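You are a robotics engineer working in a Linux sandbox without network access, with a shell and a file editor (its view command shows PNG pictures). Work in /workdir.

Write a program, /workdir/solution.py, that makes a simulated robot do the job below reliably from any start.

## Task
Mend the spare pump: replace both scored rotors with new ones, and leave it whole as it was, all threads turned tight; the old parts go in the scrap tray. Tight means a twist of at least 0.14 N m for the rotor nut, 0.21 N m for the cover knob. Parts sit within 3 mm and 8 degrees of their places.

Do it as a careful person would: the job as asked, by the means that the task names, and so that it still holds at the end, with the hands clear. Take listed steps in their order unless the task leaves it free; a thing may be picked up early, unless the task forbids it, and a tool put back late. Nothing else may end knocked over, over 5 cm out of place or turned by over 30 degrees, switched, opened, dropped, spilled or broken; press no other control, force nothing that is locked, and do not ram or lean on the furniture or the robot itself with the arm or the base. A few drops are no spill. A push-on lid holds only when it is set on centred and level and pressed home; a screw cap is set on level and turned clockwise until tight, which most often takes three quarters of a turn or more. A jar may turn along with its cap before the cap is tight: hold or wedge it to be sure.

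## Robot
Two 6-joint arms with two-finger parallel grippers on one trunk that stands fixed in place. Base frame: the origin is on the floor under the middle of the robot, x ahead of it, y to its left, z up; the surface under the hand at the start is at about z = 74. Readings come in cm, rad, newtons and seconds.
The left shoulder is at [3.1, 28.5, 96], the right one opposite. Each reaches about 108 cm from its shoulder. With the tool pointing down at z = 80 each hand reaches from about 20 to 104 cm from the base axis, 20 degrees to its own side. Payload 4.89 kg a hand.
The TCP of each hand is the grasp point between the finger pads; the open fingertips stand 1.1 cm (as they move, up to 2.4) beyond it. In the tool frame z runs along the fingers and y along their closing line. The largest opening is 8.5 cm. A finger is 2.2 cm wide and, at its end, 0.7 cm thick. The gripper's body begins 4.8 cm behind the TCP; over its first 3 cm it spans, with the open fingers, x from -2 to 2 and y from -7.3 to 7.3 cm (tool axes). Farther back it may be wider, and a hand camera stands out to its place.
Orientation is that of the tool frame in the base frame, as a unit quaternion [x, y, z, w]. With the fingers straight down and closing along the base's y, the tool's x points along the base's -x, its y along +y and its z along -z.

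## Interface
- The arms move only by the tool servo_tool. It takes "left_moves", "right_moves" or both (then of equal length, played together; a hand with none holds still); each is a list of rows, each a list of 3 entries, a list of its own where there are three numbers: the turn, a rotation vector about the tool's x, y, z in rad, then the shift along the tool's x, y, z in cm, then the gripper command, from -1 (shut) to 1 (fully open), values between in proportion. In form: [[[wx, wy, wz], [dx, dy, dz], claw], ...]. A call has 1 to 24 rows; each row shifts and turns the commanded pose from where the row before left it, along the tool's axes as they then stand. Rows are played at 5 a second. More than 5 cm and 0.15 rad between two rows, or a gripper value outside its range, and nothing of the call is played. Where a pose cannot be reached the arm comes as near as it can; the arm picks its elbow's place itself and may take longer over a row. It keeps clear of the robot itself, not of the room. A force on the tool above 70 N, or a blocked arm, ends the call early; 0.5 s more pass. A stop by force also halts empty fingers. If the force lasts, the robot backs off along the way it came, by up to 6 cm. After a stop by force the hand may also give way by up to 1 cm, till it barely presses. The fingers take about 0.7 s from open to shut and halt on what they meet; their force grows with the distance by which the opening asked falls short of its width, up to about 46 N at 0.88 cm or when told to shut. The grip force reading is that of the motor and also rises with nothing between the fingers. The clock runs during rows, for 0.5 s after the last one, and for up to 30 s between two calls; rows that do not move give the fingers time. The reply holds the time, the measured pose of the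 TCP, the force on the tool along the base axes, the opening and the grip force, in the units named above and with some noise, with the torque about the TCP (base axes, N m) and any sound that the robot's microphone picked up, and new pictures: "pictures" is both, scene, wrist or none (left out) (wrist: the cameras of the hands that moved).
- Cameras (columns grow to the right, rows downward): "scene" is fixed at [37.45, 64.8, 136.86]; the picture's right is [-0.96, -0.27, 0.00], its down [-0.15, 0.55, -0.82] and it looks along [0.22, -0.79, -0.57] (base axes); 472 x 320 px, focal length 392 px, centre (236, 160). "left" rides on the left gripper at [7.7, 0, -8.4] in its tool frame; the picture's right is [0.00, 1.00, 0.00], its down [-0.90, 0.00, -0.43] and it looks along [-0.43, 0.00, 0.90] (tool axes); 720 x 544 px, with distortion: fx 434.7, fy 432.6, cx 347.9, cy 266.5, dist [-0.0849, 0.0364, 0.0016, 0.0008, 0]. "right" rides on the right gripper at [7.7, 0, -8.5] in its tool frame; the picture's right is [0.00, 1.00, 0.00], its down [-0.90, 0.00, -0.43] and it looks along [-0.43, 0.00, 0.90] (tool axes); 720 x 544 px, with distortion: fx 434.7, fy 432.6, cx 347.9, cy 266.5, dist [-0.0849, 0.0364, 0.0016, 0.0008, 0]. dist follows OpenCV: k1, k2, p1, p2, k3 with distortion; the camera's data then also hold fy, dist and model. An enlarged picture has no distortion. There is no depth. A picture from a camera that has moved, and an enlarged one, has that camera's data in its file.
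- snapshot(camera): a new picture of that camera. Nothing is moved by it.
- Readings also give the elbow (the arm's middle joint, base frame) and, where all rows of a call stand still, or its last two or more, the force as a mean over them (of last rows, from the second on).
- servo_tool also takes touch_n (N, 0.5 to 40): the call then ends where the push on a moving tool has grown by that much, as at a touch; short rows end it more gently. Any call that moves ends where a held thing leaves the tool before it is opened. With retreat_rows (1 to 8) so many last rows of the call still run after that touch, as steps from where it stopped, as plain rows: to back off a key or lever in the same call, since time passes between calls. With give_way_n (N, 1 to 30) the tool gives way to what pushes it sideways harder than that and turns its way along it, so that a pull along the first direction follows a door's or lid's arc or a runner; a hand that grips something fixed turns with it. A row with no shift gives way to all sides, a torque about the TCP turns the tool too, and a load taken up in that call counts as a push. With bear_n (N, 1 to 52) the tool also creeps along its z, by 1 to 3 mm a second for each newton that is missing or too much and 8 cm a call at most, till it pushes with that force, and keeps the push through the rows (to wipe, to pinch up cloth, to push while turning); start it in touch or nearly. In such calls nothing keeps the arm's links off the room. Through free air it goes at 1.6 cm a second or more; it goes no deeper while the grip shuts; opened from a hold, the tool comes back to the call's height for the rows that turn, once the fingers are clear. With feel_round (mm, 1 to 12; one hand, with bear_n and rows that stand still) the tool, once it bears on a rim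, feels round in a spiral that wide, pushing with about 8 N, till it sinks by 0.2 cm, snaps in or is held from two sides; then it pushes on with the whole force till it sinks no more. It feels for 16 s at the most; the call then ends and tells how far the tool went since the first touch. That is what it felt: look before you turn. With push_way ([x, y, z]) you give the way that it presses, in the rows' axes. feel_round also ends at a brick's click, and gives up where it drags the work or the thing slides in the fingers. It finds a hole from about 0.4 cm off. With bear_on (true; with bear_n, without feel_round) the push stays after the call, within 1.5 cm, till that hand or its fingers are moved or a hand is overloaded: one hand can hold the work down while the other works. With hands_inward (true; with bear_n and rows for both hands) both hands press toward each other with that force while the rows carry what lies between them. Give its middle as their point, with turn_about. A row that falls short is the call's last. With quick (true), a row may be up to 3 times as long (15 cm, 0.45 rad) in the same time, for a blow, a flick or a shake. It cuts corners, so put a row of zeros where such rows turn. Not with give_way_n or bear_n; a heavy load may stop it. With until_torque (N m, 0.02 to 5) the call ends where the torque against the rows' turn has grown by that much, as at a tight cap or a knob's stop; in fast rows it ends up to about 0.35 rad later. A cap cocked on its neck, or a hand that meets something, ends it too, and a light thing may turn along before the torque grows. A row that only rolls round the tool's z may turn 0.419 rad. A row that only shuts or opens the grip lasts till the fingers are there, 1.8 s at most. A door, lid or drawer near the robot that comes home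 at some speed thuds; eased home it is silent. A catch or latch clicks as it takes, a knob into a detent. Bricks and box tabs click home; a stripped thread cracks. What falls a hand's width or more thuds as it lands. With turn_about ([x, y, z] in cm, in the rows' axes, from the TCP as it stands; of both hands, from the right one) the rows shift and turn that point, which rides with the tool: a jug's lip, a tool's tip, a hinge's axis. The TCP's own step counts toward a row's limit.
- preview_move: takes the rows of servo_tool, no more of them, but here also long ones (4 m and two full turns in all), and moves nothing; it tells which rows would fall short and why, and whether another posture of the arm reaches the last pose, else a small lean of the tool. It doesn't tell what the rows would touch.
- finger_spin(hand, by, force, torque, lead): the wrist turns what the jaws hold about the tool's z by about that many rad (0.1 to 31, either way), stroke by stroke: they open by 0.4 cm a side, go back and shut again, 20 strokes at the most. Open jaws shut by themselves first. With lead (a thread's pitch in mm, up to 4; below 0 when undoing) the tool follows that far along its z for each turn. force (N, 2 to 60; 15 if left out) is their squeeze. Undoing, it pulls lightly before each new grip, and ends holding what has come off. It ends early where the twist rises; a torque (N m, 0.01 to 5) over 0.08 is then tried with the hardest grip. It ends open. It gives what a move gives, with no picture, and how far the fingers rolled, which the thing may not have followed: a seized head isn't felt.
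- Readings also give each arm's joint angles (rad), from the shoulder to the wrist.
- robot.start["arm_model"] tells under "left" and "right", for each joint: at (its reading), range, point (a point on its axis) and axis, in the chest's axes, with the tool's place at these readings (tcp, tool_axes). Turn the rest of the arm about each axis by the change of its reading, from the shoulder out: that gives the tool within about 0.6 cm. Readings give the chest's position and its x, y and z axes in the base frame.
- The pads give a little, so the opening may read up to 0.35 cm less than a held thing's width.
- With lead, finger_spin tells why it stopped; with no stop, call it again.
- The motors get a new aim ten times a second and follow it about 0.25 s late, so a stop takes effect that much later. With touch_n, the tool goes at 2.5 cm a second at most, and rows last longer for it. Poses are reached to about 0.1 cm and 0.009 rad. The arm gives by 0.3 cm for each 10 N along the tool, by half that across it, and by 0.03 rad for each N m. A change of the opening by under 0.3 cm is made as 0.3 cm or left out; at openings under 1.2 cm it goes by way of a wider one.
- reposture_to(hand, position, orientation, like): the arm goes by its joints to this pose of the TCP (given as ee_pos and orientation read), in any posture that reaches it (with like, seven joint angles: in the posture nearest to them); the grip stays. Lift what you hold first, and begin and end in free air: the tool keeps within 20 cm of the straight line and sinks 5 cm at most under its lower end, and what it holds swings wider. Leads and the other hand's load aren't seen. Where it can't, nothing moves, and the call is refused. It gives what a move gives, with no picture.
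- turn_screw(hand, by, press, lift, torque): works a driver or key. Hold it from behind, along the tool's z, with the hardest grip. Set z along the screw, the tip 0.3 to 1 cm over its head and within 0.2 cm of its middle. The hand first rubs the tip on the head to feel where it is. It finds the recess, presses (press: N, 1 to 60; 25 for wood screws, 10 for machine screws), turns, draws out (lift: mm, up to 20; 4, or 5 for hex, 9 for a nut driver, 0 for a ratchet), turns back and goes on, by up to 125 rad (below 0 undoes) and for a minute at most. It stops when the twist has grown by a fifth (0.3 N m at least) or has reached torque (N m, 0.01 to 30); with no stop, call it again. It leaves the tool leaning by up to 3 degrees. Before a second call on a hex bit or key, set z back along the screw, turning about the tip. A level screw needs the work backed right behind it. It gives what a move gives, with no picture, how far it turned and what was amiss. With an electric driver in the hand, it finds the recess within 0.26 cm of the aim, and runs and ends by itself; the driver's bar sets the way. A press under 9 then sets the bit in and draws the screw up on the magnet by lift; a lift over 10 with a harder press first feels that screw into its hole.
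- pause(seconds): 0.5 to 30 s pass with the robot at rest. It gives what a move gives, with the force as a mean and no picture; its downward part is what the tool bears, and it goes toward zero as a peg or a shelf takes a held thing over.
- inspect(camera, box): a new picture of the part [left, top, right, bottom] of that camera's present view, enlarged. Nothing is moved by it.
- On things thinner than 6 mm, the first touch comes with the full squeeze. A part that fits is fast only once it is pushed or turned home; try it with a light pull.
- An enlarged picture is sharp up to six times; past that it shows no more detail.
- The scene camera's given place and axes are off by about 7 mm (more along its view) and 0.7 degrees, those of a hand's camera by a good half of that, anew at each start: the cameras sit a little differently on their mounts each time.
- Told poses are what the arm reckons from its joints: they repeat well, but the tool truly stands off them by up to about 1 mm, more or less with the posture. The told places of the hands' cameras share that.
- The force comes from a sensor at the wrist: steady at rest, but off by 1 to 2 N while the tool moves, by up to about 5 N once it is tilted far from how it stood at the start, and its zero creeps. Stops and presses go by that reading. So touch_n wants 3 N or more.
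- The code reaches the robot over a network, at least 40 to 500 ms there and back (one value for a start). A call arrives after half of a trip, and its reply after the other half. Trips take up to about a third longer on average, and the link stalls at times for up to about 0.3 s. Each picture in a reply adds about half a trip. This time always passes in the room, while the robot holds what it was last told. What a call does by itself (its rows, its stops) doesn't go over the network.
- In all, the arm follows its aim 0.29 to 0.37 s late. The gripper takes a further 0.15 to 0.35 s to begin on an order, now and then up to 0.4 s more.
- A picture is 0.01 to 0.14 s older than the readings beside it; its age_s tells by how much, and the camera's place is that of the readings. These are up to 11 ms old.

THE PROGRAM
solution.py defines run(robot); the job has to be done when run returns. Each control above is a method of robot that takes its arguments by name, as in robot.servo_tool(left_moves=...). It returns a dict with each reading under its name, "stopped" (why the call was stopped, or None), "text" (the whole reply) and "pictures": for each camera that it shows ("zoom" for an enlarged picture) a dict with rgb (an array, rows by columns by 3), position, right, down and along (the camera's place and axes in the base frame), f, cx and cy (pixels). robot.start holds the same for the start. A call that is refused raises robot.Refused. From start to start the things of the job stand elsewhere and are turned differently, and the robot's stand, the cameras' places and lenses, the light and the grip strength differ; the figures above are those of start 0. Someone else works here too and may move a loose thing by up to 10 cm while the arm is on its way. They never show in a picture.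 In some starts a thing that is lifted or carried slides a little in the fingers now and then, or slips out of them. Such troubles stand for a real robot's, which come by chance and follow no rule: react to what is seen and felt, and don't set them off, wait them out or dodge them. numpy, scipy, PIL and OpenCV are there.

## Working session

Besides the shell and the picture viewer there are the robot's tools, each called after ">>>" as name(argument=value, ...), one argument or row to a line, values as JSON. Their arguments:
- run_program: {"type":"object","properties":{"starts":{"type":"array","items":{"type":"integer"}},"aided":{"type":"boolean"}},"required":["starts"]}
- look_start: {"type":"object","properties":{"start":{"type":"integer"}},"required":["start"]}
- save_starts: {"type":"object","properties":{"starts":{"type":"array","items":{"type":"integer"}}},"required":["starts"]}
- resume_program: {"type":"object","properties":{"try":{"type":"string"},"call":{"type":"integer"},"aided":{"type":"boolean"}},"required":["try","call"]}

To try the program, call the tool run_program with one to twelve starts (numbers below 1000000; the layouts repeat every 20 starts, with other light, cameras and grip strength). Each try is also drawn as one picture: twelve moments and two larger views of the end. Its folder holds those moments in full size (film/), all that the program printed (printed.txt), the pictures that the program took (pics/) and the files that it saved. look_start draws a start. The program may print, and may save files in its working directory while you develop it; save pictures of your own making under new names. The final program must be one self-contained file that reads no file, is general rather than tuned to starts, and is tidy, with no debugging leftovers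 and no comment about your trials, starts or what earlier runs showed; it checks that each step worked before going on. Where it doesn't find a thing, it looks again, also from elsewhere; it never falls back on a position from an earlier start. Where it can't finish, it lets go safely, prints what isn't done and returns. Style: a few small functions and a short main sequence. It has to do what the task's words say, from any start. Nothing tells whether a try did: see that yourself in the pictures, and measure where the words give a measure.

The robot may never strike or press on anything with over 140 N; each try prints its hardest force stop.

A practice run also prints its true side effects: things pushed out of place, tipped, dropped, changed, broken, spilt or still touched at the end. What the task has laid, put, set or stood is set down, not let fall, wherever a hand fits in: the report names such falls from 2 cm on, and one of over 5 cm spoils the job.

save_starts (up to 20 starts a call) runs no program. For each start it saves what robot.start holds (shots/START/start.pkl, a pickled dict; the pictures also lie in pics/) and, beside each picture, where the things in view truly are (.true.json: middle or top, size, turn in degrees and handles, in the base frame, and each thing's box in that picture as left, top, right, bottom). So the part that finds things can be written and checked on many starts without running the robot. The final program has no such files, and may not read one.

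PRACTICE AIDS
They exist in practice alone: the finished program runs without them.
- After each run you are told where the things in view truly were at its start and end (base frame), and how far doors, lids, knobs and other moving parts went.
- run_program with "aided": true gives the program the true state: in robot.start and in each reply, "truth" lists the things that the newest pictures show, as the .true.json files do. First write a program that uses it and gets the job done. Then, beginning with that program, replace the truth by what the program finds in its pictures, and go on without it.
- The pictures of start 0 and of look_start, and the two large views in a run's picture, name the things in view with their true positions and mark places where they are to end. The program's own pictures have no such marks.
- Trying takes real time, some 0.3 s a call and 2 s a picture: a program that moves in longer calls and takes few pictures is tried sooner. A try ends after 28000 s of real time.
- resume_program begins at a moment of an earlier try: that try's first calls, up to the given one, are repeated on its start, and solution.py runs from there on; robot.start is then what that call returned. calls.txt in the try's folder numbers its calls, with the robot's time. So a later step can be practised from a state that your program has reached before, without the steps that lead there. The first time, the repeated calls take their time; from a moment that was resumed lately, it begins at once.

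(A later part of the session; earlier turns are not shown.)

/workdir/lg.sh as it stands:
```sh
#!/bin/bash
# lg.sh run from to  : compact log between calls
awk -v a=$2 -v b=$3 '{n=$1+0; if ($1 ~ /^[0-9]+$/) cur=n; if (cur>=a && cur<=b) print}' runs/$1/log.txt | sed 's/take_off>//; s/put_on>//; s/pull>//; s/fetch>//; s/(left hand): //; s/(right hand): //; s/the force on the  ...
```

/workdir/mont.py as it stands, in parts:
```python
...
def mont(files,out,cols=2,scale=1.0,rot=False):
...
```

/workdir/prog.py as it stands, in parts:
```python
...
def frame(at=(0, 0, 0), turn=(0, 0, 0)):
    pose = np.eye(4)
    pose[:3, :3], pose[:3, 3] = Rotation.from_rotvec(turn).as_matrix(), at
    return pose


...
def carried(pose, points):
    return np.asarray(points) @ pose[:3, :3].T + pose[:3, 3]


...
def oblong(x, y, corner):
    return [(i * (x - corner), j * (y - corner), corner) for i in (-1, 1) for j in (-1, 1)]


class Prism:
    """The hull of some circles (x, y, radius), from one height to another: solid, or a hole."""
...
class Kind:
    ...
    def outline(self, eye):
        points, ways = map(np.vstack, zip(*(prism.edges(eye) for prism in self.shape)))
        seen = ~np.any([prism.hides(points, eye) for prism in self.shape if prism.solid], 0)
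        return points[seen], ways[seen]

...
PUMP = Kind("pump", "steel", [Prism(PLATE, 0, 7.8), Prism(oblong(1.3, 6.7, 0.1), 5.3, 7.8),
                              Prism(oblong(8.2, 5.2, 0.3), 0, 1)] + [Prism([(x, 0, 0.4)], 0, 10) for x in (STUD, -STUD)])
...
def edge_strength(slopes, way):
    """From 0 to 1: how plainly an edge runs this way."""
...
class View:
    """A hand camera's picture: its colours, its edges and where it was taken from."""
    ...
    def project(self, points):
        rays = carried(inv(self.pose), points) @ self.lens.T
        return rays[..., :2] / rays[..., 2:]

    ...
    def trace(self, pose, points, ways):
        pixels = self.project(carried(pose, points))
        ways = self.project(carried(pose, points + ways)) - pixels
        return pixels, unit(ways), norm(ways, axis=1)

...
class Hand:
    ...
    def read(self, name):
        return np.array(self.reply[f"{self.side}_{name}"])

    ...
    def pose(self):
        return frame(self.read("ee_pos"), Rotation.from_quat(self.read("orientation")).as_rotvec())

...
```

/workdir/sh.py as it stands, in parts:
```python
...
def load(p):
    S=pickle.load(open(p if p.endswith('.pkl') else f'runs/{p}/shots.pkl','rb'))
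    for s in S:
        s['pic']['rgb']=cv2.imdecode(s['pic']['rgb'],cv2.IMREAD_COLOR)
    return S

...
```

```bash
cd /workdir && ./lg.sh 013_start4 62 92 | grep -v "fit cover knob 0.[0-3]"; ./lg.sh 013_start15 203 222 | grep -v "fit .* 0.[0-3]"
```

```text
 62 147.1 l unscrew>comes_off x2 [61.39 7.28 88.43] y146.2 t0.2 e[-0. -0.06 -0.26] F[ 3.7 -3.6 -4.6] Tz-0.03 g2.88 
 63 152.2 l unscrew>wind_back x17 [61.35 7.34 88.39] y173.7 t0.1 e[-0.04 -0. -0.02] F[ 0. -0.3 0.7] Tz-0.01 g3.96 
 64 156.9 l unscrew>stroke x16 [61.4 7.35 88.51] y145.9 t0.4 e[ 0.01 0.01 -0.02] F[ 0.5 -0.6 -0.1] Tz-0.01 g2.88 
 65 158.2 l unscrew>comes_off x2 [61.41 7.36 88.78] y145.9 t0.3 e[ 0.02 0.02 -0.03] F[ 0.3 -0.3 -0.4] Tz-0.01 g2.88 
 66 160.4 l lift>go x6 [61.39 7.37 91.18] y145.9 t0.3 e[-0. 0.03 -0.03] F[-0.2 0.2 -0.7] Tz0.0 g2.88 
 67 161.7 l lift>go x2 [61.4 7.35 93.47] y145.9 t0.3 e[ 0.01 0. -0.01] F[ 0.2 0. -1.2] Tz-0.01 g2.88 
 68 164.8 l park>set_down>fly>go x11 [56.95 14.99 93.53] y-3.9 t0.1 e[-0.04 0.01 0.05] F[ 0.9 -0.5 0.3] Tz0.0 g0.0 11 the held thing left the tool; the commanded pose is now the measured one ['heard: 
## [68 165s] Trying again: the cover knob slipped out of the fingers.
 69 166.1 l go x2 [56.95 14.98 93.53] y-3.9 t0.1 e[ 0. -0.01 0. ] F[ 0.8 -0.3 0.4] Tz0.0 g0.0 
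 70 167.4 r go x2 [ 52.03 -36.01 103.98] y0.1 t0.1 e[ 0.04 -0.01 -0.01] F[ 0. 0. -0.3] Tz-0.02 g8.53 
 71 169.8 l find>look>fly>go x3 [56.95 14.98 93.53] y-0.2 t0.2 e[-0. -0.01 0.05] F[ 0.6 -0.1 -0.3] Tz0.0 g8.53 
 72 169.8 snapshot {'camera': 'left'} find>look
 fit cover knob 0.43 c-0.01 [48.58 11.9 73.98] y3.1 t0.0 | d[ -4.72 -12.8 0.03] dy0 T180
 fit cover knob 0.68 c0.39 [53.14 24.67 78.48] y-172.9 t180.0 | d[-0.16 -0.03 0.03] dy0 T180
 fit cover knob 0.45 c0.19 [82.8 16.77 75.42] y-8.2 t90.0 | d[ 29.18 -10.16 -0.78] dy0 T180
 fit cover knob 0.47 c-0.06 [81.89 19.83 75.42] y-166.9 t90.0 | d[28.08 -2.67 -0.78] dy0 T180
 fit cover knob 0.41 c0.10 [84.41 2.28 75.42] y165.6 t90.0 | d[23.47 10.76 -9.08] dy0 T0
 fit cover knob 0.47 c-0.12 [87.88 21.37 75.42] y-165.7 t90.0 | d[34.02 -1.15 -0.78] dy0 T180
 73 173.4 l survey>look>fly>go x6 [ 55.03 16.03 107.99] y-0.1 t20.0 e[ 0.03 0.03 -0.01] F[-0.3 -0.4 0.9] Tz0.0 g8.53 
 74 173.4 snapshot {'camera': 'left'} find>survey>look
 75 176.0 l survey>look>fly>go x7 [ 73.01 21.03 107.98] y-0.1 t20.1 e[ 0.01 0.03 -0.02] F[-0.7 0. 1.1] Tz0.03 g8.53 
 76 176.0 snapshot {'camera': 'left'} find>survey>look
 77 178.6 l survey>look>fly>go x6 [ 73.99 4.03 105.01] y0.0 t0.3 e[-0.01 0.03 0.01] F[ 0.7 0.3 -0.2] Tz0.0 g8.53 
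 78 178.6 snapshot {'camera': 'left'} find>survey>look
 79 182.0 l survey>use>fly>go x11 [ 51.95 35.95 103.91] y0.0 t0.2 e[-0.05 -0.05 -0.09] F[ 0.3 -0.1 0.4] Tz0.0 g8.53 
 80 184.3 r survey>look>fly>go x7 [ 54.98 -15.96 107.96] y0.2 t20.0 e[-0.02 0.04 -0.04] F[-0.1 0. 0.5] Tz-0.01 g8.53 
 81 184.3 snapshot {'camera': 'right'} find>survey>look
 82 187.0 r survey>look>fly>go x7 [ 72.96 -20.95 107.94] y0.2 t20.1 e[-0.04 0.05 -0.06] F[-0.1 0.3 0.1] Tz-0.01 g8.53 
 83 187.0 snapshot {'camera': 'right'} find>survey>look
 84 189.5 r survey>look>fly>go x6 [ 73.97 -4. 105.03] y0.2 t0.2 e[-0.03 -0. 0.03] F[0.3 0.1 0.1] Tz-0.01 g8.53 
 85 189.5 snapshot {'camera': 'right'} find>survey>look
 fit cover knob 0.74 c0.47 [53.2 24.73 78.48] y-174.1 t180.0 | d[-0.1 0.03 0.03] dy0 T180
 fit cover knob 0.40 c0.36 [ 67.19 -12.09 75.42] y-70.0 t90.0 | d[ 3.58 -6.56 -9.08] dy0 T0
 fit cover knob 0.40 c-0.08 [76.6 1.88 75.42] y-25.1 t90.0 | d[14.14 6.14 -9.08] dy0 T0
 fit cover knob 0.43 c0.38 [78.66 3.5 75.42] y160.6 t90.0 | d[17.91 11.92 -9.08] dy0 T0
 fit cover knob 0.44 c0.16 [79.18 15.4 75.42] y-5.0 t90.0 | d[17.49 19.45 -9.08] dy0 T0
 fit cover knob 0.48 c0.18 [79.76 19.07 75.42] y-168.6 t90.0 | d[26.01 -3.43 -0.78] dy0 T180
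 fit cover knob 0.48 c-0.11 [81.43 19.44 75.42] y-167.8 t90.0 | d[27.66 -3.06 -0.78] dy0 T180
 fit cover knob 0.72 c0.39 [53.21 24.7 78.48] y177.1 t180.0 | d[-0.09 0. 0.03] dy0 T180
 fit cover knob 0.47 c0.25 [70.01 0.66 75.42] y-91.7 t90.0 | d[ 6.26 7.03 -9.08] dy0 T0
 fit cover knob 0.44 c0.06 [66.23 -6.93 75.42] y174.4 t90.0 | d[ 4.95 1.61 -9.08] dy0 T0
 fit cover knob 0.47 c0.00 [76.77 18.2 75.42] y-168.6 t90.0 | d[23.02 -4.29 -0.78] dy0 T180
 fit cover knob 0.43 c0.04 [77.67 4.45 75.42] y-76.1 t90.0 | d[13.99 10.21 -9.08] dy0 T0
 fit cover knob 0.58 c0.09 [79.12 18.63 75.42] y-167.1 t90.0 | d[25.32 -3.88 -0.78] dy0 T180
 fit cover knob 0.53 c0.15 [80.71 -9.45 75.42] y-79.5 t90.0 | d[17. -3.56 -9.08] dy0 T0
 fit cover knob 0.47 c0.09 [84.08 -2.38 75.42] y-59.9 t90.0 | d[20.63 2.79 -9.08] dy0 T0
 fit cover knob 0.49 c0.25 [96. 20.14 75.42] y-170.5 t90.0 | d[42.33 -2.35 -0.78] dy0 T180
 fit cover knob 0.43 c0.19 [101.04 6.88 75.42] y-28.7 t90.0 | d[38.46 11.21 -9.08] dy0 T0
 fit cover knob 0.46 c0.13 [98.28 22.6 75.42] y-167.0 t90.0 | d[44.47 0.09 -0.78] dy0 T180
 fit cover knob 0.43 c0.20 [67. 4.25 75.42] y-0.1 t90.0 | d[ 5.49 8.3 -9.08] dy0 T0
 fit cover knob 0.54 c0.14 [66.74 -4.09 75.42] y177.0 t90.0 | d[ 5.35 4.45 -9.08] dy0 T0
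 fit cover knob 0.40 c0.32 [ 78.09 -10.27 75.42] y143.8 t90.0 | d[17.92 -2.16 -9.08] dy0 T0
 fit cover knob 0.40 c-0.05 [80.52 0.66 75.42] y-32.0 t90.0 | d[17.83 5.06 -9.08] dy0 T0
 fit cover knob 0.46 c0.25 [82.67 14.56 75.42] y-160.7 t90.0 | d[28.62 -8.02 -0.78] dy0 T180
 fit cover knob 0.50 c0.34 [ 86.1 -16.96 75.42] y-53.9 t90.0 | d[ 22.78 -11.98 -9.08] dy0 T0
 fit cover knob 0.58 c0.48 [115.65 0.17 75.42] y-95.7 t90.0 | d[51.91 6.69 -9.08] dy0 T0
 fit cover knob 0.57 c-0.19 [117.39 24.47 75.42] y-153.1 t90.0 | d[63.07 1.78 -0.78] dy0 T180
 fit cover knob 0.68 c-0.20 [123.81 14.72 75.42] y-163.0 t90.0 | d[61.65 23.17 -9.08] dy0 T0
 fit cover knob 0.44 c0.43 [66.57 -5.47 75.42] y-130.8 t90.0 | d[ 3.37 2.3 -9.08] dy0 T0
 fit cover knob 0.48 c0.31 [81.94 -5.98 75.42] y-162.0 t90.0 | d[19.74 2.46 -9.08] dy0 T0
 fit cover knob 0.49 c0.00 [82.57 1.53 75.42] y-154.2 t90.0 | d[20.09 9.86 -9.08] dy0 T0
 fit cover knob 0.56 c-0.09 [ 82. -15.21 75.42] y0.6 t90.0 | d[ 20.52 -11.16 -9.08] dy0 T0
 fit cover knob 0.43 c0.31 [59.59 -2.44 78.48] y178.2 t180.0 | d[-1.91 3.86 -8.27] dy0 T0
 fit cover knob 0.43 c0.31 [59.58 -2.45 78.48] y-177.6 t180.0 | d[-1.92 3.85 -8.27] dy0 T0
 fit cover knob 0.51 c-0.15 [62.36 -8.17 75.42] y93.7 t90.0 | d[ 3.1 -1.72 -9.08] dy0 T0
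 fit cover knob 0.44 c0.11 [73.8 12.24 75.42] y70.3 t90.0 | d[14.42 17.79 -9.08] dy0 T0
 fit cover knob 0.42 c0.17 [82.94 -6.26 75.42] y-113.9 t90.0 | d[19.39 0.95 -9.08] dy0 T0
 fit cover knob 0.42 c0.30 [77.76 5.95 75.42] y55.6 t90.0 | d[18.11 10.98 -9.08] dy0 T0
 fit cover knob 0.61 c0.29 [ 82.09 -14.71 75.42] y9.0 t90.0 | d[ 20.94 -10.64 -9.08] dy0 T0
 fit cover knob 0.48 c0.22 [62.71 -1.24 75.42] y85.8 t90.0 | d[ 3.45 4.9 -9.08] dy0 T0
 fit cover knob 0.49 c0.14 [62.68 2.86 75.42] y91.3 t90.0 | d[ 3.43 9.21 -9.08] dy0 T0
 fit cover knob 0.43 c-0.09 [78.01 -9.17 75.42] y-177.9 t90.0 | d[16.42 -0.63 -9.08] dy0 T0
 fit cover knob 0.41 c0.35 [81.3 4.11 75.42] y4.5 t90.0 | d[19.98 8.16 -9.08] dy0 T0
 fit cover knob 0.45 c0.24 [78.88 21.38 75.42] y45.7 t90.0 | d[27.19 -4.9 -0.78] dy0 T180
 fit cover knob 0.45 c0.44 [ 85.5 -15.17 75.42] y-38.3 t90.0 | d[ 22.6 -10.64 -9.08] dy0 T0
 fit cover knob 0.46 c0.44 [ 85.49 -15.16 75.42] y-38.1 t90.0 | d[ 22.6 -10.63 -9.08] dy0 T0
 fit cover knob 0.50 c0.25 [87.91 -7.67 75.42] y-171.9 t90.0 | d[26.09 0.85 -9.08] dy0 T0
 fit cover knob 0.48 c0.17 [88.41 -8.62 75.42] y7.8 t90.0 | d[27.22 -4.55 -9.08] dy0 T0
 fit cover knob 0.48 c0.17 [88.41 -8.62 75.42] y8.0 t90.0 | d[27.22 -4.55 -9.08] dy0 T0
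 fit cover knob 0.47 c0.28 [ 90.32 -16.6 75.42] y-160.5 t90.0 | d[28.07 -8.18 -9.08] dy0 T0
 fit cover knob 0.41 c0.32 [105.35 -18. 75.42] y175.4 t90.0 | d[44.03 -9.46 -9.08] dy0 T0
 fit cover knob 0.44 c-0.27 [106.59 32.05 75.42] y35.1 t90.0 | d[54.58 5.5 -0.78] dy0 T180
 fit cover knob 0.60 c0.46 [115.33 10.59 75.42] y-81.6 t90.0 | d[51.6 16.57 -9.08] dy0 T0
 fit cover knob 0.51 c0.23 [116.43 -13.45 75.42] y174.2 t90.0 | d[55.16 -4.91 -9.08] dy0 T0
 86 203.1 r find>use>fly>go x11 [ 51.95 -35.92 104. ] y0.2 t0.2 e[-0.05 0.08 -0. ] F[0.5 0.3 0.3] Tz0.0 g8.53 
 87 205.2 l find>look>fly>go x6 [53.23 24.7 93.46] y0.0 t0.4 e[ 0.02 -0.03 -0.02] F[ 0.8 -0.3 -0.1] Tz0.01 g8.53 
 88 205.2 snapshot {'camera': 'left'} find>look
 fit cover knob 0.68 c0.46 [53.14 24.71 78.48] y-177.7 t180.0 | d[-0.16 0.01 0.03] dy0 T180
 fit cover knob 0.50 c0.00 [81.79 6.99 75.42] y159.4 t90.0 | d[21.08 15.39 -9.08] dy0 T0
 fit cover knob 0.45 c0.18 [85.26 20.93 75.42] y-11.7 t90.0 | d[31.51 -5.98 -0.78] dy0 T180
## [88 205s] Trying again: tipped.
 89 207.4 l go x2 [53.23 24.71 93.46] y0.0 t0.4 e[ 0.02 -0.01 -0.02] F[ 0.8 -0.2 -0.5] Tz0.0 g8.53 
 90 208.7 r go x2 [ 51.98 -35.9 104. ] y0.2 t0.1 e[-0.01 0.08 -0. ] F[0.3 0.2 0.5] Tz-0.01 g8.53 
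 91 210.2 l find>look>fly>go x3 [53.23 24.71 93.46] y0.0 t0.4 e[ 0.09 -0. -0.02] F[ 0.7 -0.1 -0.1] Tz0.0 g8.53 
 92 210.2 snapshot {'camera': 'left'} find>look
 fit cover knob 0.68 c0.45 [53.14 24.71 78.48] y-179.2 t180.0 | d[-0.16 0.01 0.03] dy0 T180
 fit cover knob 0.50 c0.00 [81.83 6.98 75.42] y159.8 t90.0 | d[21.1 15.39 -9.08] dy0 T0
 fit cover knob 0.45 c0.18 [85.23 20.94 75.42] y-11.6 t90.0 | d[31.48 -5.96 -0.78] dy0 T180
## [92 210s] Trying again: tipped.
203 544.5 l find>look>fly>go x9 [75.07 20.14 93.31] y-0.2 t0.2 e[-0.07 -0.08 -0.14] F[-0.8 0.4 -0.4] Tz-0.01 g8.51 
204 544.5 snapshot {'camera': 'left'} find>look
 fit new rotor 0.53 c0.19 [91.81 -0.5 75.49] y-40.3 t90.0 | d[18.65 -4.27 -0.31] dy48 T0
205 548.4 l grip>fly>go x4 [75.67 19.99 93.34] y-13.7 t0.2 e[-0.06 -0. -0.1 ] F[-0.2 0.7 -0.8] Tz0.0 g4.16 
206 550.0 l grip>lower>go x4 [75.73 19.96 83.86] y-13.7 t0.1 e[ 0. -0.04 -0.05] F[-0.3 0.2 -0.1] Tz0.01 g4.16 
207 553.0 l grip>lower x11 [75.75 19.99 78.87] y-13.7 t0.1 e[ 0.02 -0.01 -0.04] F[ 0.1 0.8 -0.6] Tz0.01 g4.16 {'touch_n': 8} 
208 554.6 l grip>jaws x1 [75.75 19.99 78.88] y-13.7 t0.1 e[ 0.02 -0.01 -0.03] F[ 0.2 0.8 -0.5] Tz0.01 g0.0 
209 556.1 l grip>jaws x1 [75.75 19.99 78.88] y-13.7 t0.1 e[ 0.02 -0.01 -0.03] F[ 0. 0.7 -0.4] Tz0.02 g4.12 
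## [209 556s] Trying again: the fingers missed the new rotor.
210 558.7 l go x9 [75.71 19.99 93.39] y-13.7 t0.1 e[-0.02 -0.01 -0.05] F[-0.5 0.5 -0.3] Tz0.0 g4.12 
211 559.9 r go x2 [ 75. -35.9 93.26] y84.0 t0.2 e[ 0.04 -0.04 -0.02] F[ 0.3 0.8 -0.3] Tz0.01 g3.65 
212 562.1 l find>look>fly>go x4 [75.71 19.99 93.43] y0.0 t0.2 e[-0.01 -0. -0.02] F[-0.5 0.9 -1.1] Tz-0.01 g8.51 
213 562.1 snapshot {'camera': 'left'} find>look
 fit new rotor 0.56 c0.08 [93. -0.97 75.49] y-40.9 t90.0 | d[19.82 -4.73 -0.31] dy47 T0
214 565.0 l find>look>fly>go x4 [81.91 19.44 93.38] y-0.0 t0.2 e[ 0.02 0.01 -0.06] F[-0.1 -0.1 -0.2] Tz0.0 g8.51 
215 565.0 snapshot {'camera': 'left'} find>look
 fit new rotor 0.51 c-0.35 [75.87 4.91 75.49] y-89.4 t90.0 | d[ 2.07 2.49 -0.31] dy-1 T0
 fit new rotor 0.67 c0.81 [81.92 19.4 73.95] y149.8 t0.0 | d[-0.08 0. -0.05] dy-0 T0
 fit new rotor 0.61 c0.42 [96.45 -2.33 75.49] y140.7 t90.0 | d[ 15.59 -20.34 -0.31] dy-9 T0
216 568.5 l grip>fly>go x3 [81.9 19.41 93.45] y0.0 t0.3 e[-0.02 0. 0. ] F[-0.6 0.8 -0.3] Tz0.0 g4.08 
217 570.1 l grip>lower>go x4 [81.9 19.4 83.86] y0.0 t0.3 e[-0.01 -0. -0.05] F[-0.7 1. 0. ] Tz0.01 g4.08 
218 573.0 l grip>lower x11 [81.94 19.42 78.9 ] y0.0 t0.3 e[ 0.02 0.02 -0.01] F[ 0.4 0.5 -0.7] Tz0.01 g4.08 {'touch_n': 8} 
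219 574.6 l grip>jaws x1 [81.94 19.42 78.91] y-0.5 t0.3 e[0.02 0.02 0. ] F[-1.4 0.4 0.4] Tz0.0 g2.49 
220 575.8 l lift>go x2 [81.95 19.42 79.28] y-0.5 t0.3 e[ 0.03 0.02 -0.13] F[-0.2 0.3 -3.8] Tz-0.02 g2.49 
221 577.8 l lift>go x6 [81.96 19.43 93.5 ] y-0.6 t0.3 e[0.03 0.03 0.06] F[ 0. 0.4 -4.6] Tz-0.01 g2.49 
222 580.0 l fly>go x6 [81.44 2.78 93.51] y30.3 t0.0 e[0.04 0.03 0.06] F[-0.1 0.6 -4.7] Tz0.0 g2.49 
```

```bash
cd /workdir && ./lg.sh 013_start3 313 326 150 | grep -v fit; ./lg.sh 013_start3 371 377 150 | grep -v fit; echo; ./lg.sh 013_start15 380 412 170 | grep -v "fit .* 0.[0-3]"
```

```text
313 855.8 r screw_on>wind_back x17 [76.56 -1.74 85.68] y-173.3 t0.1 e[0.05 0.01 0.04] F[-0.7 0.8 -0.3] Tz0.0 g3.16 
314 859.2 r screw_on>stroke x16 [76.51 -1.8 85.52] y26.8 t0.2 e[-0. -0.05 -0.03] F[ 1.2 -0.1 -0.4] Tz-0.17 g2.2 {'until_torque': 0.1} 10 the torque gr
315 861.1 r screw_on>tighten>wind_back x4 [76.52 -1.78 85.53] y74.9 t0.2 e[ 0.01 -0.03 -0.01] F[-0.7 0.7 0. ] Tz0.0 g3.16 
316 862.5 r screw_on>tighten>jaws x1 [76.54 -1.79 85.54] y74.9 t0.2 e[ 0.03 -0.04 -0. ] F[0.2 0.6 0.4] Tz0.0 g2.2 
317 863.9 r screw_on>tighten x3 [76.58 -1.72 85.55] y71.9 t0.2 e[0.07 0.03 0.01] F[-0.6 0.7 -0.2] Tz0.21 g2.2 
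318 865.4 r screw_on>jaws x1 [76.58 -1.72 85.55] y71.3 t0.2 e[0.07 0.03 0.01] F[-0.7 0.9 -0.1] Tz0.01 g3.28 
319 867.0 r screw_on>go x4 [76.53 -1.73 93.51] y71.3 t0.2 e[ 0.02 0.02 -0. ] F[-0.8 1.3 0.2] Tz-0.01 g3.28 
===== put_on cover 2 after call 319
320 870.8 r find>use>fly>go x15 [ 54.17 -37.44 103.92] y3.6 t0.3 e[ 2.17 -1.44 -0.08] F[-0.3 1. 0. ] Tz0.0 g3.28 
321 874.3 l find>look>fly>go x10 [51.88 3.47 93.47] y0.9 t0.1 e[-0.09 -0.57 -0.03] F[0.3 0.5 0.1] Tz0.01 g8.53 
322 874.3 snapshot {'camera': 'left'} find>look
323 877.8 l grip>fly>go x7 [51.87 3.6 93.49] y90.0 t0.1 e[-0.05 -0.41 -0. ] F[-0.1 0.5 0.3] Tz-0.01 g5.4 
324 879.4 l grip>lower>go x4 [51.91 3.72 82.29] y90.0 t0.1 e[-0.02 -0.29 -0.02] F[0.2 0.3 0.6] Tz0.03 g5.4 
325 882.4 l grip>lower x11 [51.9 3.8 77.27] y90.0 t0.1 e[-0.02 -0.21 -0.05] F[ 0.5 -0.3 1.1] Tz0.02 g5.4 {'touch_n': 8} 
326 884.8 l grip>jaws x1 [51.91 3.81 77.28] y90.0 t0.0 e[-0.01 -0.2 -0.04] F[-1.2 1.7 3.8] Tz-0.06 g3.8 
371 1008.2 l find>use>fly>go x11 [ 51.55 35.62 103.96] y0.8 t0.2 e[-0.45 -0.38 -0.04] F[0.6 0.2 0.6] Tz0.0 g4.04 
372 1011.4 r find>look>fly>go x8 [ 64.64 -16.51 93.4 ] y2.7 t0.2 e[ 0.62 -0.49 -0.11] F[-0.5 0.8 0.4] Tz0.01 g8.53 
373 1011.4 snapshot {'camera': 'right'} find>look
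374 1014.5 r grip>fly>go x3 [ 64.38 -16.43 93.48] y0.6 t0.3 e[ 0.45 -0.44 -0.03] F[0.1 0.6 1. ] Tz0.01 g4.52 
375 1016.2 r grip>lower>go x4 [ 64.26 -16.33 84.42] y0.1 t0.3 e[ 0.33 -0.33 -0.02] F[-0.3 0.2 0.4] Tz0.02 g4.52 
376 1019.2 r grip>lower x11 [ 64.26 -16.22 79.46] y-0.3 t0.4 e[ 0.33 -0.23 0.01] F[0. 0.5 0.1] Tz0.02 g4.52 {'touch_n': 8} 
377 1021.5 r grip>jaws x1 [ 64.26 -16.22 79.47] y-0.3 t0.4 e[ 0.33 -0.23 0.02] F[0.1 0.5 0.7] Tz0.02 g2.88 

380 959.5 l find>look>fly>go x10 [56.92 3.3 93.37] y1.8 t0.2 e[-0.05 -0.72 -0.08] F[ 1.1 1.4 -0.4] Tz0.0 g8.51 
381 959.5 snapshot {'camera': 'left'} find>look
382 962.9 l grip>fly>go x7 [56.78 3.57 93.38] y91.1 t0.2 e[-0.1 -0.49 -0.07] F[ 0.2 0.5 -1.2] Tz-0.01 g5.43 
383 964.5 l grip>lower>go x4 [56.87 3.64 82.22] y91.0 t0.2 e[-0. -0.42 -0.04] F[ 0.4 0.9 -0.9] Tz-0.01 g5.43 
384 967.4 l grip>lower x11 [56.85 3.74 77.28] y90.5 t0.3 e[-0.03 -0.32 0.02] F[ 0.6 1.3 -0.3] Tz0.01 g5.43 {'touch_n': 8} 
385 969.7 l grip>jaws x1 [56.87 3.75 77.29] y90.6 t0.2 e[-0.01 -0.31 0.03] F[-2.3 1.9 3.9] Tz-0.1 g3.8 
386 970.9 l lift>go x2 [56.85 3.74 77.49] y90.5 t0.3 e[-0.03 -0.32 -0.27] F[-0.1 1.1 -6.7] Tz0.0 g3.8 
387 973.1 l lift>go x7 [56.84 3.81 93.5 ] y90.5 t0.2 e[-0.03 -0.17 0.06] F[ 0.9 1.1 -7.2] Tz-0.01 g3.8 
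388 977.1 l fly>go x16 [81.41 0.47 93.48] y-88.9 t0.1 e[ 0.02 -0.02 0.03] F[ 1.1 0.5 -7. ] Tz-0.01 g3.8 
389 977.1 snapshot {'camera': 'left'} sits_true>look
 hold True [-0.2 -0.14 3.38] tilt 1.1
390 978.9 l go x2 [81.57 0.66 93.53] y-89.4 t0.1 e[ 0.03 -0.04 0.08] F[ 0.5 0.8 -6.7] Tz0.0 g3.8 
391 980.1 l lower>go x2 [81.57 0.72 90.12] y-89.4 t0.3 e[ 0.03 0.02 -0.01] F[ 0.7 0.8 -6.2] Tz-0.01 g3.8 
392 982.4 l lower x19 [81.53 0.67 87.14] y-89.4 t0.3 e[-0.01 -0.02 2.61] F[-0.8 1.3 -5.5] Tz-0.08 g3.8 {'touch_n': 4} 9 TOUCH
393 1001.2 l put_on x5 [81.56 0.66 84.99] y-89.4 t0.3 e[ 0.02 -0.04 -2.15] F[-2.4 3.1 -2.9] Tz-0.13 g3.8 {'bear_n': 10, 'feel_round': 4} ['the left tool went since the fi
394 1002.2 l lower x4 [81.58 0.68 84.99] y-89.6 t0.1 e[ 0.05 -0.01 0.46] F[ 0.1 1.3 -5.6] Tz0.0 g3.8 {'touch_n': 4} 2 TOUCH
395 1003.7 l let_go>jaws x1 [81.59 0.68 85. ] y-89.5 t0.1 e[0.03 0.02 0.01] F[ 0.8 0.9 -1. ] Tz-0.01 g4.96 
396 1005.5 l let_go>go x5 [81.58 0.67 93.45] y-89.5 t0.2 e[ 0.02 0.01 -0. ] F[ 0.4 1.2 -1.9] Tz-0.01 g4.96 
===== put_on cover knob 0 after call 396
397 1008.9 l find>look>fly>go x10 [69.01 10.95 93.44] y-0.2 t0.1 e[ 0.01 -0.04 -0. ] F[ 0.6 1.1 -0.9] Tz0.01 g8.51 
398 1008.9 snapshot {'camera': 'left'} find>look
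399 1011.8 l grip>fly>go x3 [68.86 10.98 93.48] y-1.3 t0.2 e[ 0.04 -0.06 0.04] F[ 0.3 1.4 -1. ] Tz-0.01 g4.52 
400 1013.4 l grip>lower>go x4 [68.83 11.06 84.35] y-1.1 t0.3 e[ 0.01 0.02 -0.03] F[ 0.7 1.3 -0.4] Tz0.01 g4.52 
401 1016.4 l grip>lower x11 [68.82 11.03 79.44] y-1.6 t0.2 e[-0. -0.02 0.06] F[-0.8 1.3 -0.5] Tz0.0 g4.52 {'touch_n': 8} 
402 1018.7 l grip>jaws x1 [68.82 11.04 79.45] y-1.6 t0.2 e[-0. -0.01 0.07] F[-0.4 1.7 -0.5] Tz0.01 g2.89 
403 1019.9 l lift>go x2 [68.85 11.05 79.83] y-1.6 t0.2 e[ 0.03 -0. -0.05] F[ 0.6 1. -1.5] Tz-0.01 g2.89 
404 1021.9 l lift>go x6 [68.83 11.03 93.52] y-1.6 t0.2 e[-0. -0.02 0.07] F[ 0.6 1. -1.9] Tz-0.01 g2.89 
405 1023.6 l fly>go x5 [81.38 7.32 93.44] y-0.1 t0.2 e[-0.03 0.03 -0.01] F[ 0. 1.5 -2. ] Tz0.0 g2.89 
406 1026.2 l go x9 [81.37 7.33 93.43] y150.5 t0.0 e[-0.03 0.03 -0.02] F[ 0.2 1. -0.9] Tz0.0 g2.89 
407 1026.2 snapshot {'camera': 'left'} sits_true>look
 hold False [-0.27 -0.03 5.7 ] tilt 0.7
408 1029.9 l park>set_down>fly>go x12 [68.64 10.04 93.45] y0.6 t0.7 e[-0.03 0.03 0. ] F[ 0.5 1.1 -1.8] Tz0.0 g2.89 
409 1031.3 l park>set_down>lower>go x3 [68.66 10.01 84.65] y0.6 t0.8 e[-0.01 -0. 0.01] F[-0.1 0.9 -1.3] Tz0.0 g2.89 
410 1035.3 l park>set_down>lower x17 [68.71 9.98 79.45] y0.6 t0.7 e[ 0.04 -0.03 0.61] F[ 0.5 0.1 -0.7] Tz0.01 g2.89 {'touch_n': 4} 17 TOUCH
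411 1036.7 l park>set_down>let_go>jaws x1 [68.71 9.98 79.45] y0.6 t0.7 e[ 0.04 -0.03 0. ] F[ 0.1 0.4 -0.8] Tz0.01 g3.95 
412 1038.9 l park>set_down>let_go>go x7 [68.7 9.98 93.44] y0.7 t0.8 e[ 0.03 -0.03 -0.01] F[ 0.7 0.4 -1.1] Tz-0.01 g3.95 
## [412 1039s] Trying again: the cover knob slid in the fingers.
```

```bash
cd /workdir && ls runs/013_start3/pics | grep png | tr '\n' ' '; grep mount runs/013_start3/log.txt; cat sh.py; python3 - <<'E'
import json
print(json.load(open('runs/013_start3/pics/'+sorted(f for f in __import__('os').listdir('runs/013_start3/pics') if f.endswith('json'))[-1])))
print(open('shots/0/pics/000_left.true.json').read()[:900])
E
```

```text
000_left.png 000_right.png 000_scene.png 003_left.png 006_left.png 008_left.png 012_right.png 014_right.png 017_right.png 020_right.png 022_right.png 025_right.png 027_right.png 029_right.png 032_right.png 034_right.png 038_left.png 041_left.png 044_left.png 046_left.png 048_left.png 051_left.png 053_left.png 213_right.png 222_right.png 230_right.png 238_right.png 247_left.png 255_left.png 264_right.png 278_right.png 286_right.png 295_left.png 304_left.png 335_right.png 344_right.png 371_left.png 379_left.png 387_left.png 396_left.png 425_right.png 434_right.png 443_right.png 453_right.png       mount right [-0.114, 0.021, 0.786] [-0.00044, 0.00172, -0.00234]
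      mount left [-0.196, 0.454, -0.088] [-0.0029, -0.00247, 0.00189]
277  751.8 l put_on>screw_on>stroke x16 [76.5   2.75 85.55] y-12.6 t0.1 e[ 0.03 -0.04  0.02] F[-0.3  0.6  0.5] Tz-0.08 g2.2 {'until_torque': 0.1} 10 (left hand): the torque grew by the amount asked; the commanded pose is now the measured one 
314  859.2 r put_on>screw_on>stroke x16 [76.51 -1.8  85.52] y26.8 t0.2 e[-0.   -0.05 -0.03] F[ 1.2 -0.1 -0.4] Tz-0.17 g2.2 {'until_torque': 0.1} 10 (right hand): the torque grew by the amount asked; the commanded pose is now the measured on 
362  992.6 l put_on>screw_on>stroke x16 [76.51  7.28 87.84] y-25.7 t0.2 e[ 0.01 -0.05  0.13] F[-0.5  0.7  0.6] Tz-0.08 g2.88 {'until_torque': 0.1} 11 (left hand): the torque grew by the amount asked; the commanded pose is now the measured one 
416 1136.4 r put_on>screw_on>stroke x16 [76.54 -6.32 87.78] y9.9 t0.2 e[ 0.02 -0.03  0.05] F[-2.8 -1.3  1.1] Tz-0.09 g2.88 {'until_torque': 0.1} 10 (right hand): the torque grew by the amount asked; the commanded pose is now the measured on 
import pickle,cv2,numpy as np
def load(p):
    S=pickle.load(open(p if p.endswith('.pkl') else f'runs/{p}/shots.pkl','rb'))
    for s in S:
        s['pic']['rgb']=cv2.imdecode(s['pic']['rgb'],cv2.IMREAD_COLOR)
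    return S

import json
def pic(run,n,side='right'):
    f=f'runs/{run}/pics/{n:03d}_{side}'
    d=json.load(open(f+'.json')); d['rgb']=cv2.imread(f+'.png')[:,:,::-1].copy(); return d
{'position': [84.14, -5.88, 101.92], 'right': [0.0525, -0.9986, 0.0024], 'down': [-0.902, -0.0464, 0.4293], 'along': [-0.4286, -0.0246, -0.9032], 'f': 434.7, 'cx': 347.9, 'cy': 266.5, 'fy': 432.6, 'dist': [-0.0849, 0.0364, 0.0016, 0.0008, 0], 'model': 'radial', 'age_s': 0.094}
{"time_s": 0.0, "things": [{"name": "new rotor", "centre": [49.4, 18.1, 75.8], "size": [6.2, 3.1, 3.6], "yaw": -159.0, "tilt": 0, "foot_top_z": [74.0, 77.6], "box": [329, 75, 371, 137]}, {"name": "new rotor", "centre": [68.9, 14.5, 75.8], "size": [6.2, 3.1, 3.6], "yaw": -166.0, "tilt": 0, "foot_top_z": [74.0, 77.6], "box": [303, 248, 336, 302]}, {"name": "pump cover", "centre": [71.5, 0.5, 83.3], "size": [15.8, 8.6, 3.0], "yaw": -90.0, "tilt": 0, "foot_top_z": [81.8, 84.7], "box": [121, 289, 262, 357]}, {"name": "cover knob", "centre": [71.5, 7.3, 84.5], "size": [2.9, 2.9, 4.5], "yaw": -90.0, "tilt": 0, "foot_top_z": [82.3, 86.8], "box": [228, 320, 260, 361]}, {"name": "cover knob", "centre": [71.5, -6.3, 84.5], "size": [2.9, 2.9, 4.5], "yaw": -90.0, "tilt": 0, "foot_top_z": [82.3, 86.8], "box": [97, 319, 138, 361]}, {"name": "scrap tray", "top": [67.4, -28.2, 74.4], "size": [14.4, 16.4]
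```

```bash
cd /workdir && cat > t20.py <<'E'
import prog as P, sh, numpy as np, cv2, mont
mR=P.frame([-0.114, 0.021, 0.786],[-0.00044, 0.00172, -0.00234]); mL=P.frame([-0.196, 0.454, -0.088],[-0.0029, -0.00247, 0.00189])
pump=P.frame((76.5,0.51,74.0),(0,0,np.pi/2))
out=[]
for n,side,m in (213,'right',mR),(230,'right',mR),(247,'left',mL),(295,'left',mL):
    p=sh.pic('013_start3',n,side); v=P.View(p,m)
    im=cv2.undistort(p['rgb'],v.lens,np.array(p['dist']))[:,:,::-1].copy()
    S=2.5; im=cv2.resize(im,None,fx=S,fy=S,interpolation=cv2.INTER_CUBIC)
    if n in(213,247):
        for pr in P.PUMP.shape+[P.Prism([(x,0,3.2)],5.3,7.8) for x in(2.25,-2.25)]:
            for u,w in (v.project(P.carried(pump,pr.points))+0.5)*S: cv2.circle(im,(int(u),int(w)),1,(0,255,0),-1)
    c=(v.project(P.carried(pump,(0,0,6)))*S).astype(int)
    x0=np.clip(c[0]-450,0,im.shape[1]-900);y0=np.clip(c[1]-400,0,im.shape[0]-800)
    out.append(cv2.resize(im[y0:y0+800,x0:x0+900],None,fx=.8,fy=.8,interpolation=cv2.INTER_AREA))
mont.mont(out,'v/a.png',2)
E
python3 t20.py
```

```text
(no output)
```

View /workdir/v/a.png

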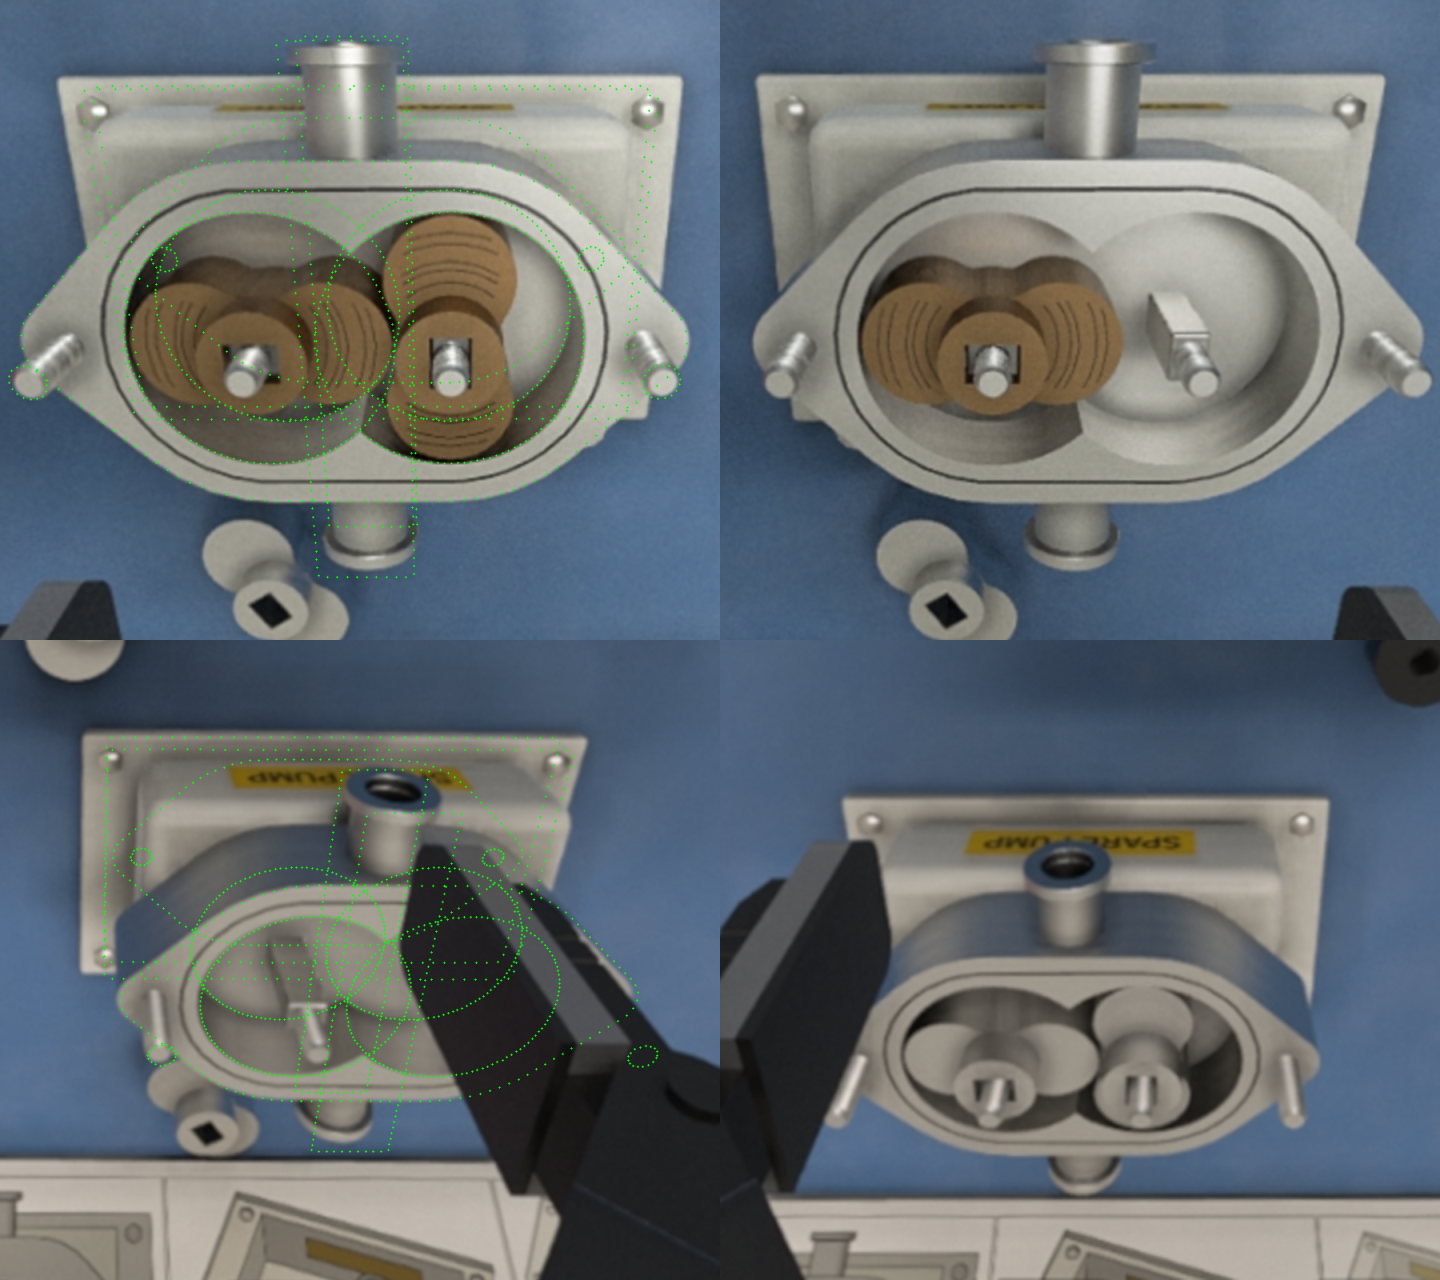

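```bash
cd /workdir && cat > t21.py <<'E'
import prog as P, sh, numpy as np, cv2, mont
mR=P.frame([-0.114, 0.021, 0.786],[-0.00044, 0.00172, -0.00234]); mL=P.frame([-0.196, 0.454, -0.088],[-0.0029, -0.00247, 0.00189])
pump=P.frame((76.5,0.51,74.0),(0,0,np.pi/2))
V=[];I=[]
for n,side,m in (213,'right',mR),(3,'left',mL),(247,'left',mL),(295,'left',mL),(6,'left',mL),(14,'right',mR):
    p=sh.pic('013_start3',n,side); V.append(P.View(p,m)); I.append(cv2.undistort(p['rgb'],V[-1].lens,np.array(p['dist']))[:,:,::-1].copy())
def score(k):
    s=0
    for v in V:
        o=k.outline(P.carried(P.inv(pump),v.pose[:3,3])); px,w,l=v.trace(pump,*o)
        s+=np.average(P.edge_strength(cv2.remap(v.slopes,np.float32([px]),None,cv2.INTER_LINEAR)[0],w),weights=l)
    return s/len(V)
r=sorted(((score(P.Kind('a','steel',[P.Prism(P.oblong(a,b,0.05),0,h)])),a,b,h) for a in np.arange(8.4,9.4,.1) for b in np.arange(5.1,6,.1) for h in (0.3,0.4,0.5,0.6,0.8)),reverse=True)
print(np.round(r[:4],2))
out=[]
for v,im in list(zip(V,I))[1:]:
    S=3; im=cv2.resize(im,None,fx=S,fy=S,interpolation=cv2.INTER_CUBIC)
    for pr,col in (P.Prism(P.oblong(*r[0][1:3],0.05),0,r[0][3]),(0,255,0)),(P.Prism(P.oblong(7.3,4.3,0.6),0.5,4.3),(0,0,255)):
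        for u,w in (v.project(P.carried(pump,pr.points))+0.5)*S: cv2.circle(im,(int(u),int(w)),1,col,-1)
    c=(v.project(P.carried(pump,(0,0,4)))*S).astype(int)
    x0=np.clip(c[0]-400,0,im.shape[1]-800);y0=np.clip(c[1]-350,0,im.shape[0]-700)
    out.append(cv2.resize(im[y0:y0+700,x0:x0+800],None,fx=.75,fy=.75,interpolation=cv2.INTER_AREA))
mont.mont([out[0],out[2],out[3],out[4]],'v/a.png',2)
E
python3 t21.py
```

```text
[[0.46 8.9  5.5  0.4 ]
 [0.46 8.9  5.5  0.3 ]
 [0.46 9.   5.5  0.3 ]
 [0.46 9.   5.5  0.4 ]]
```

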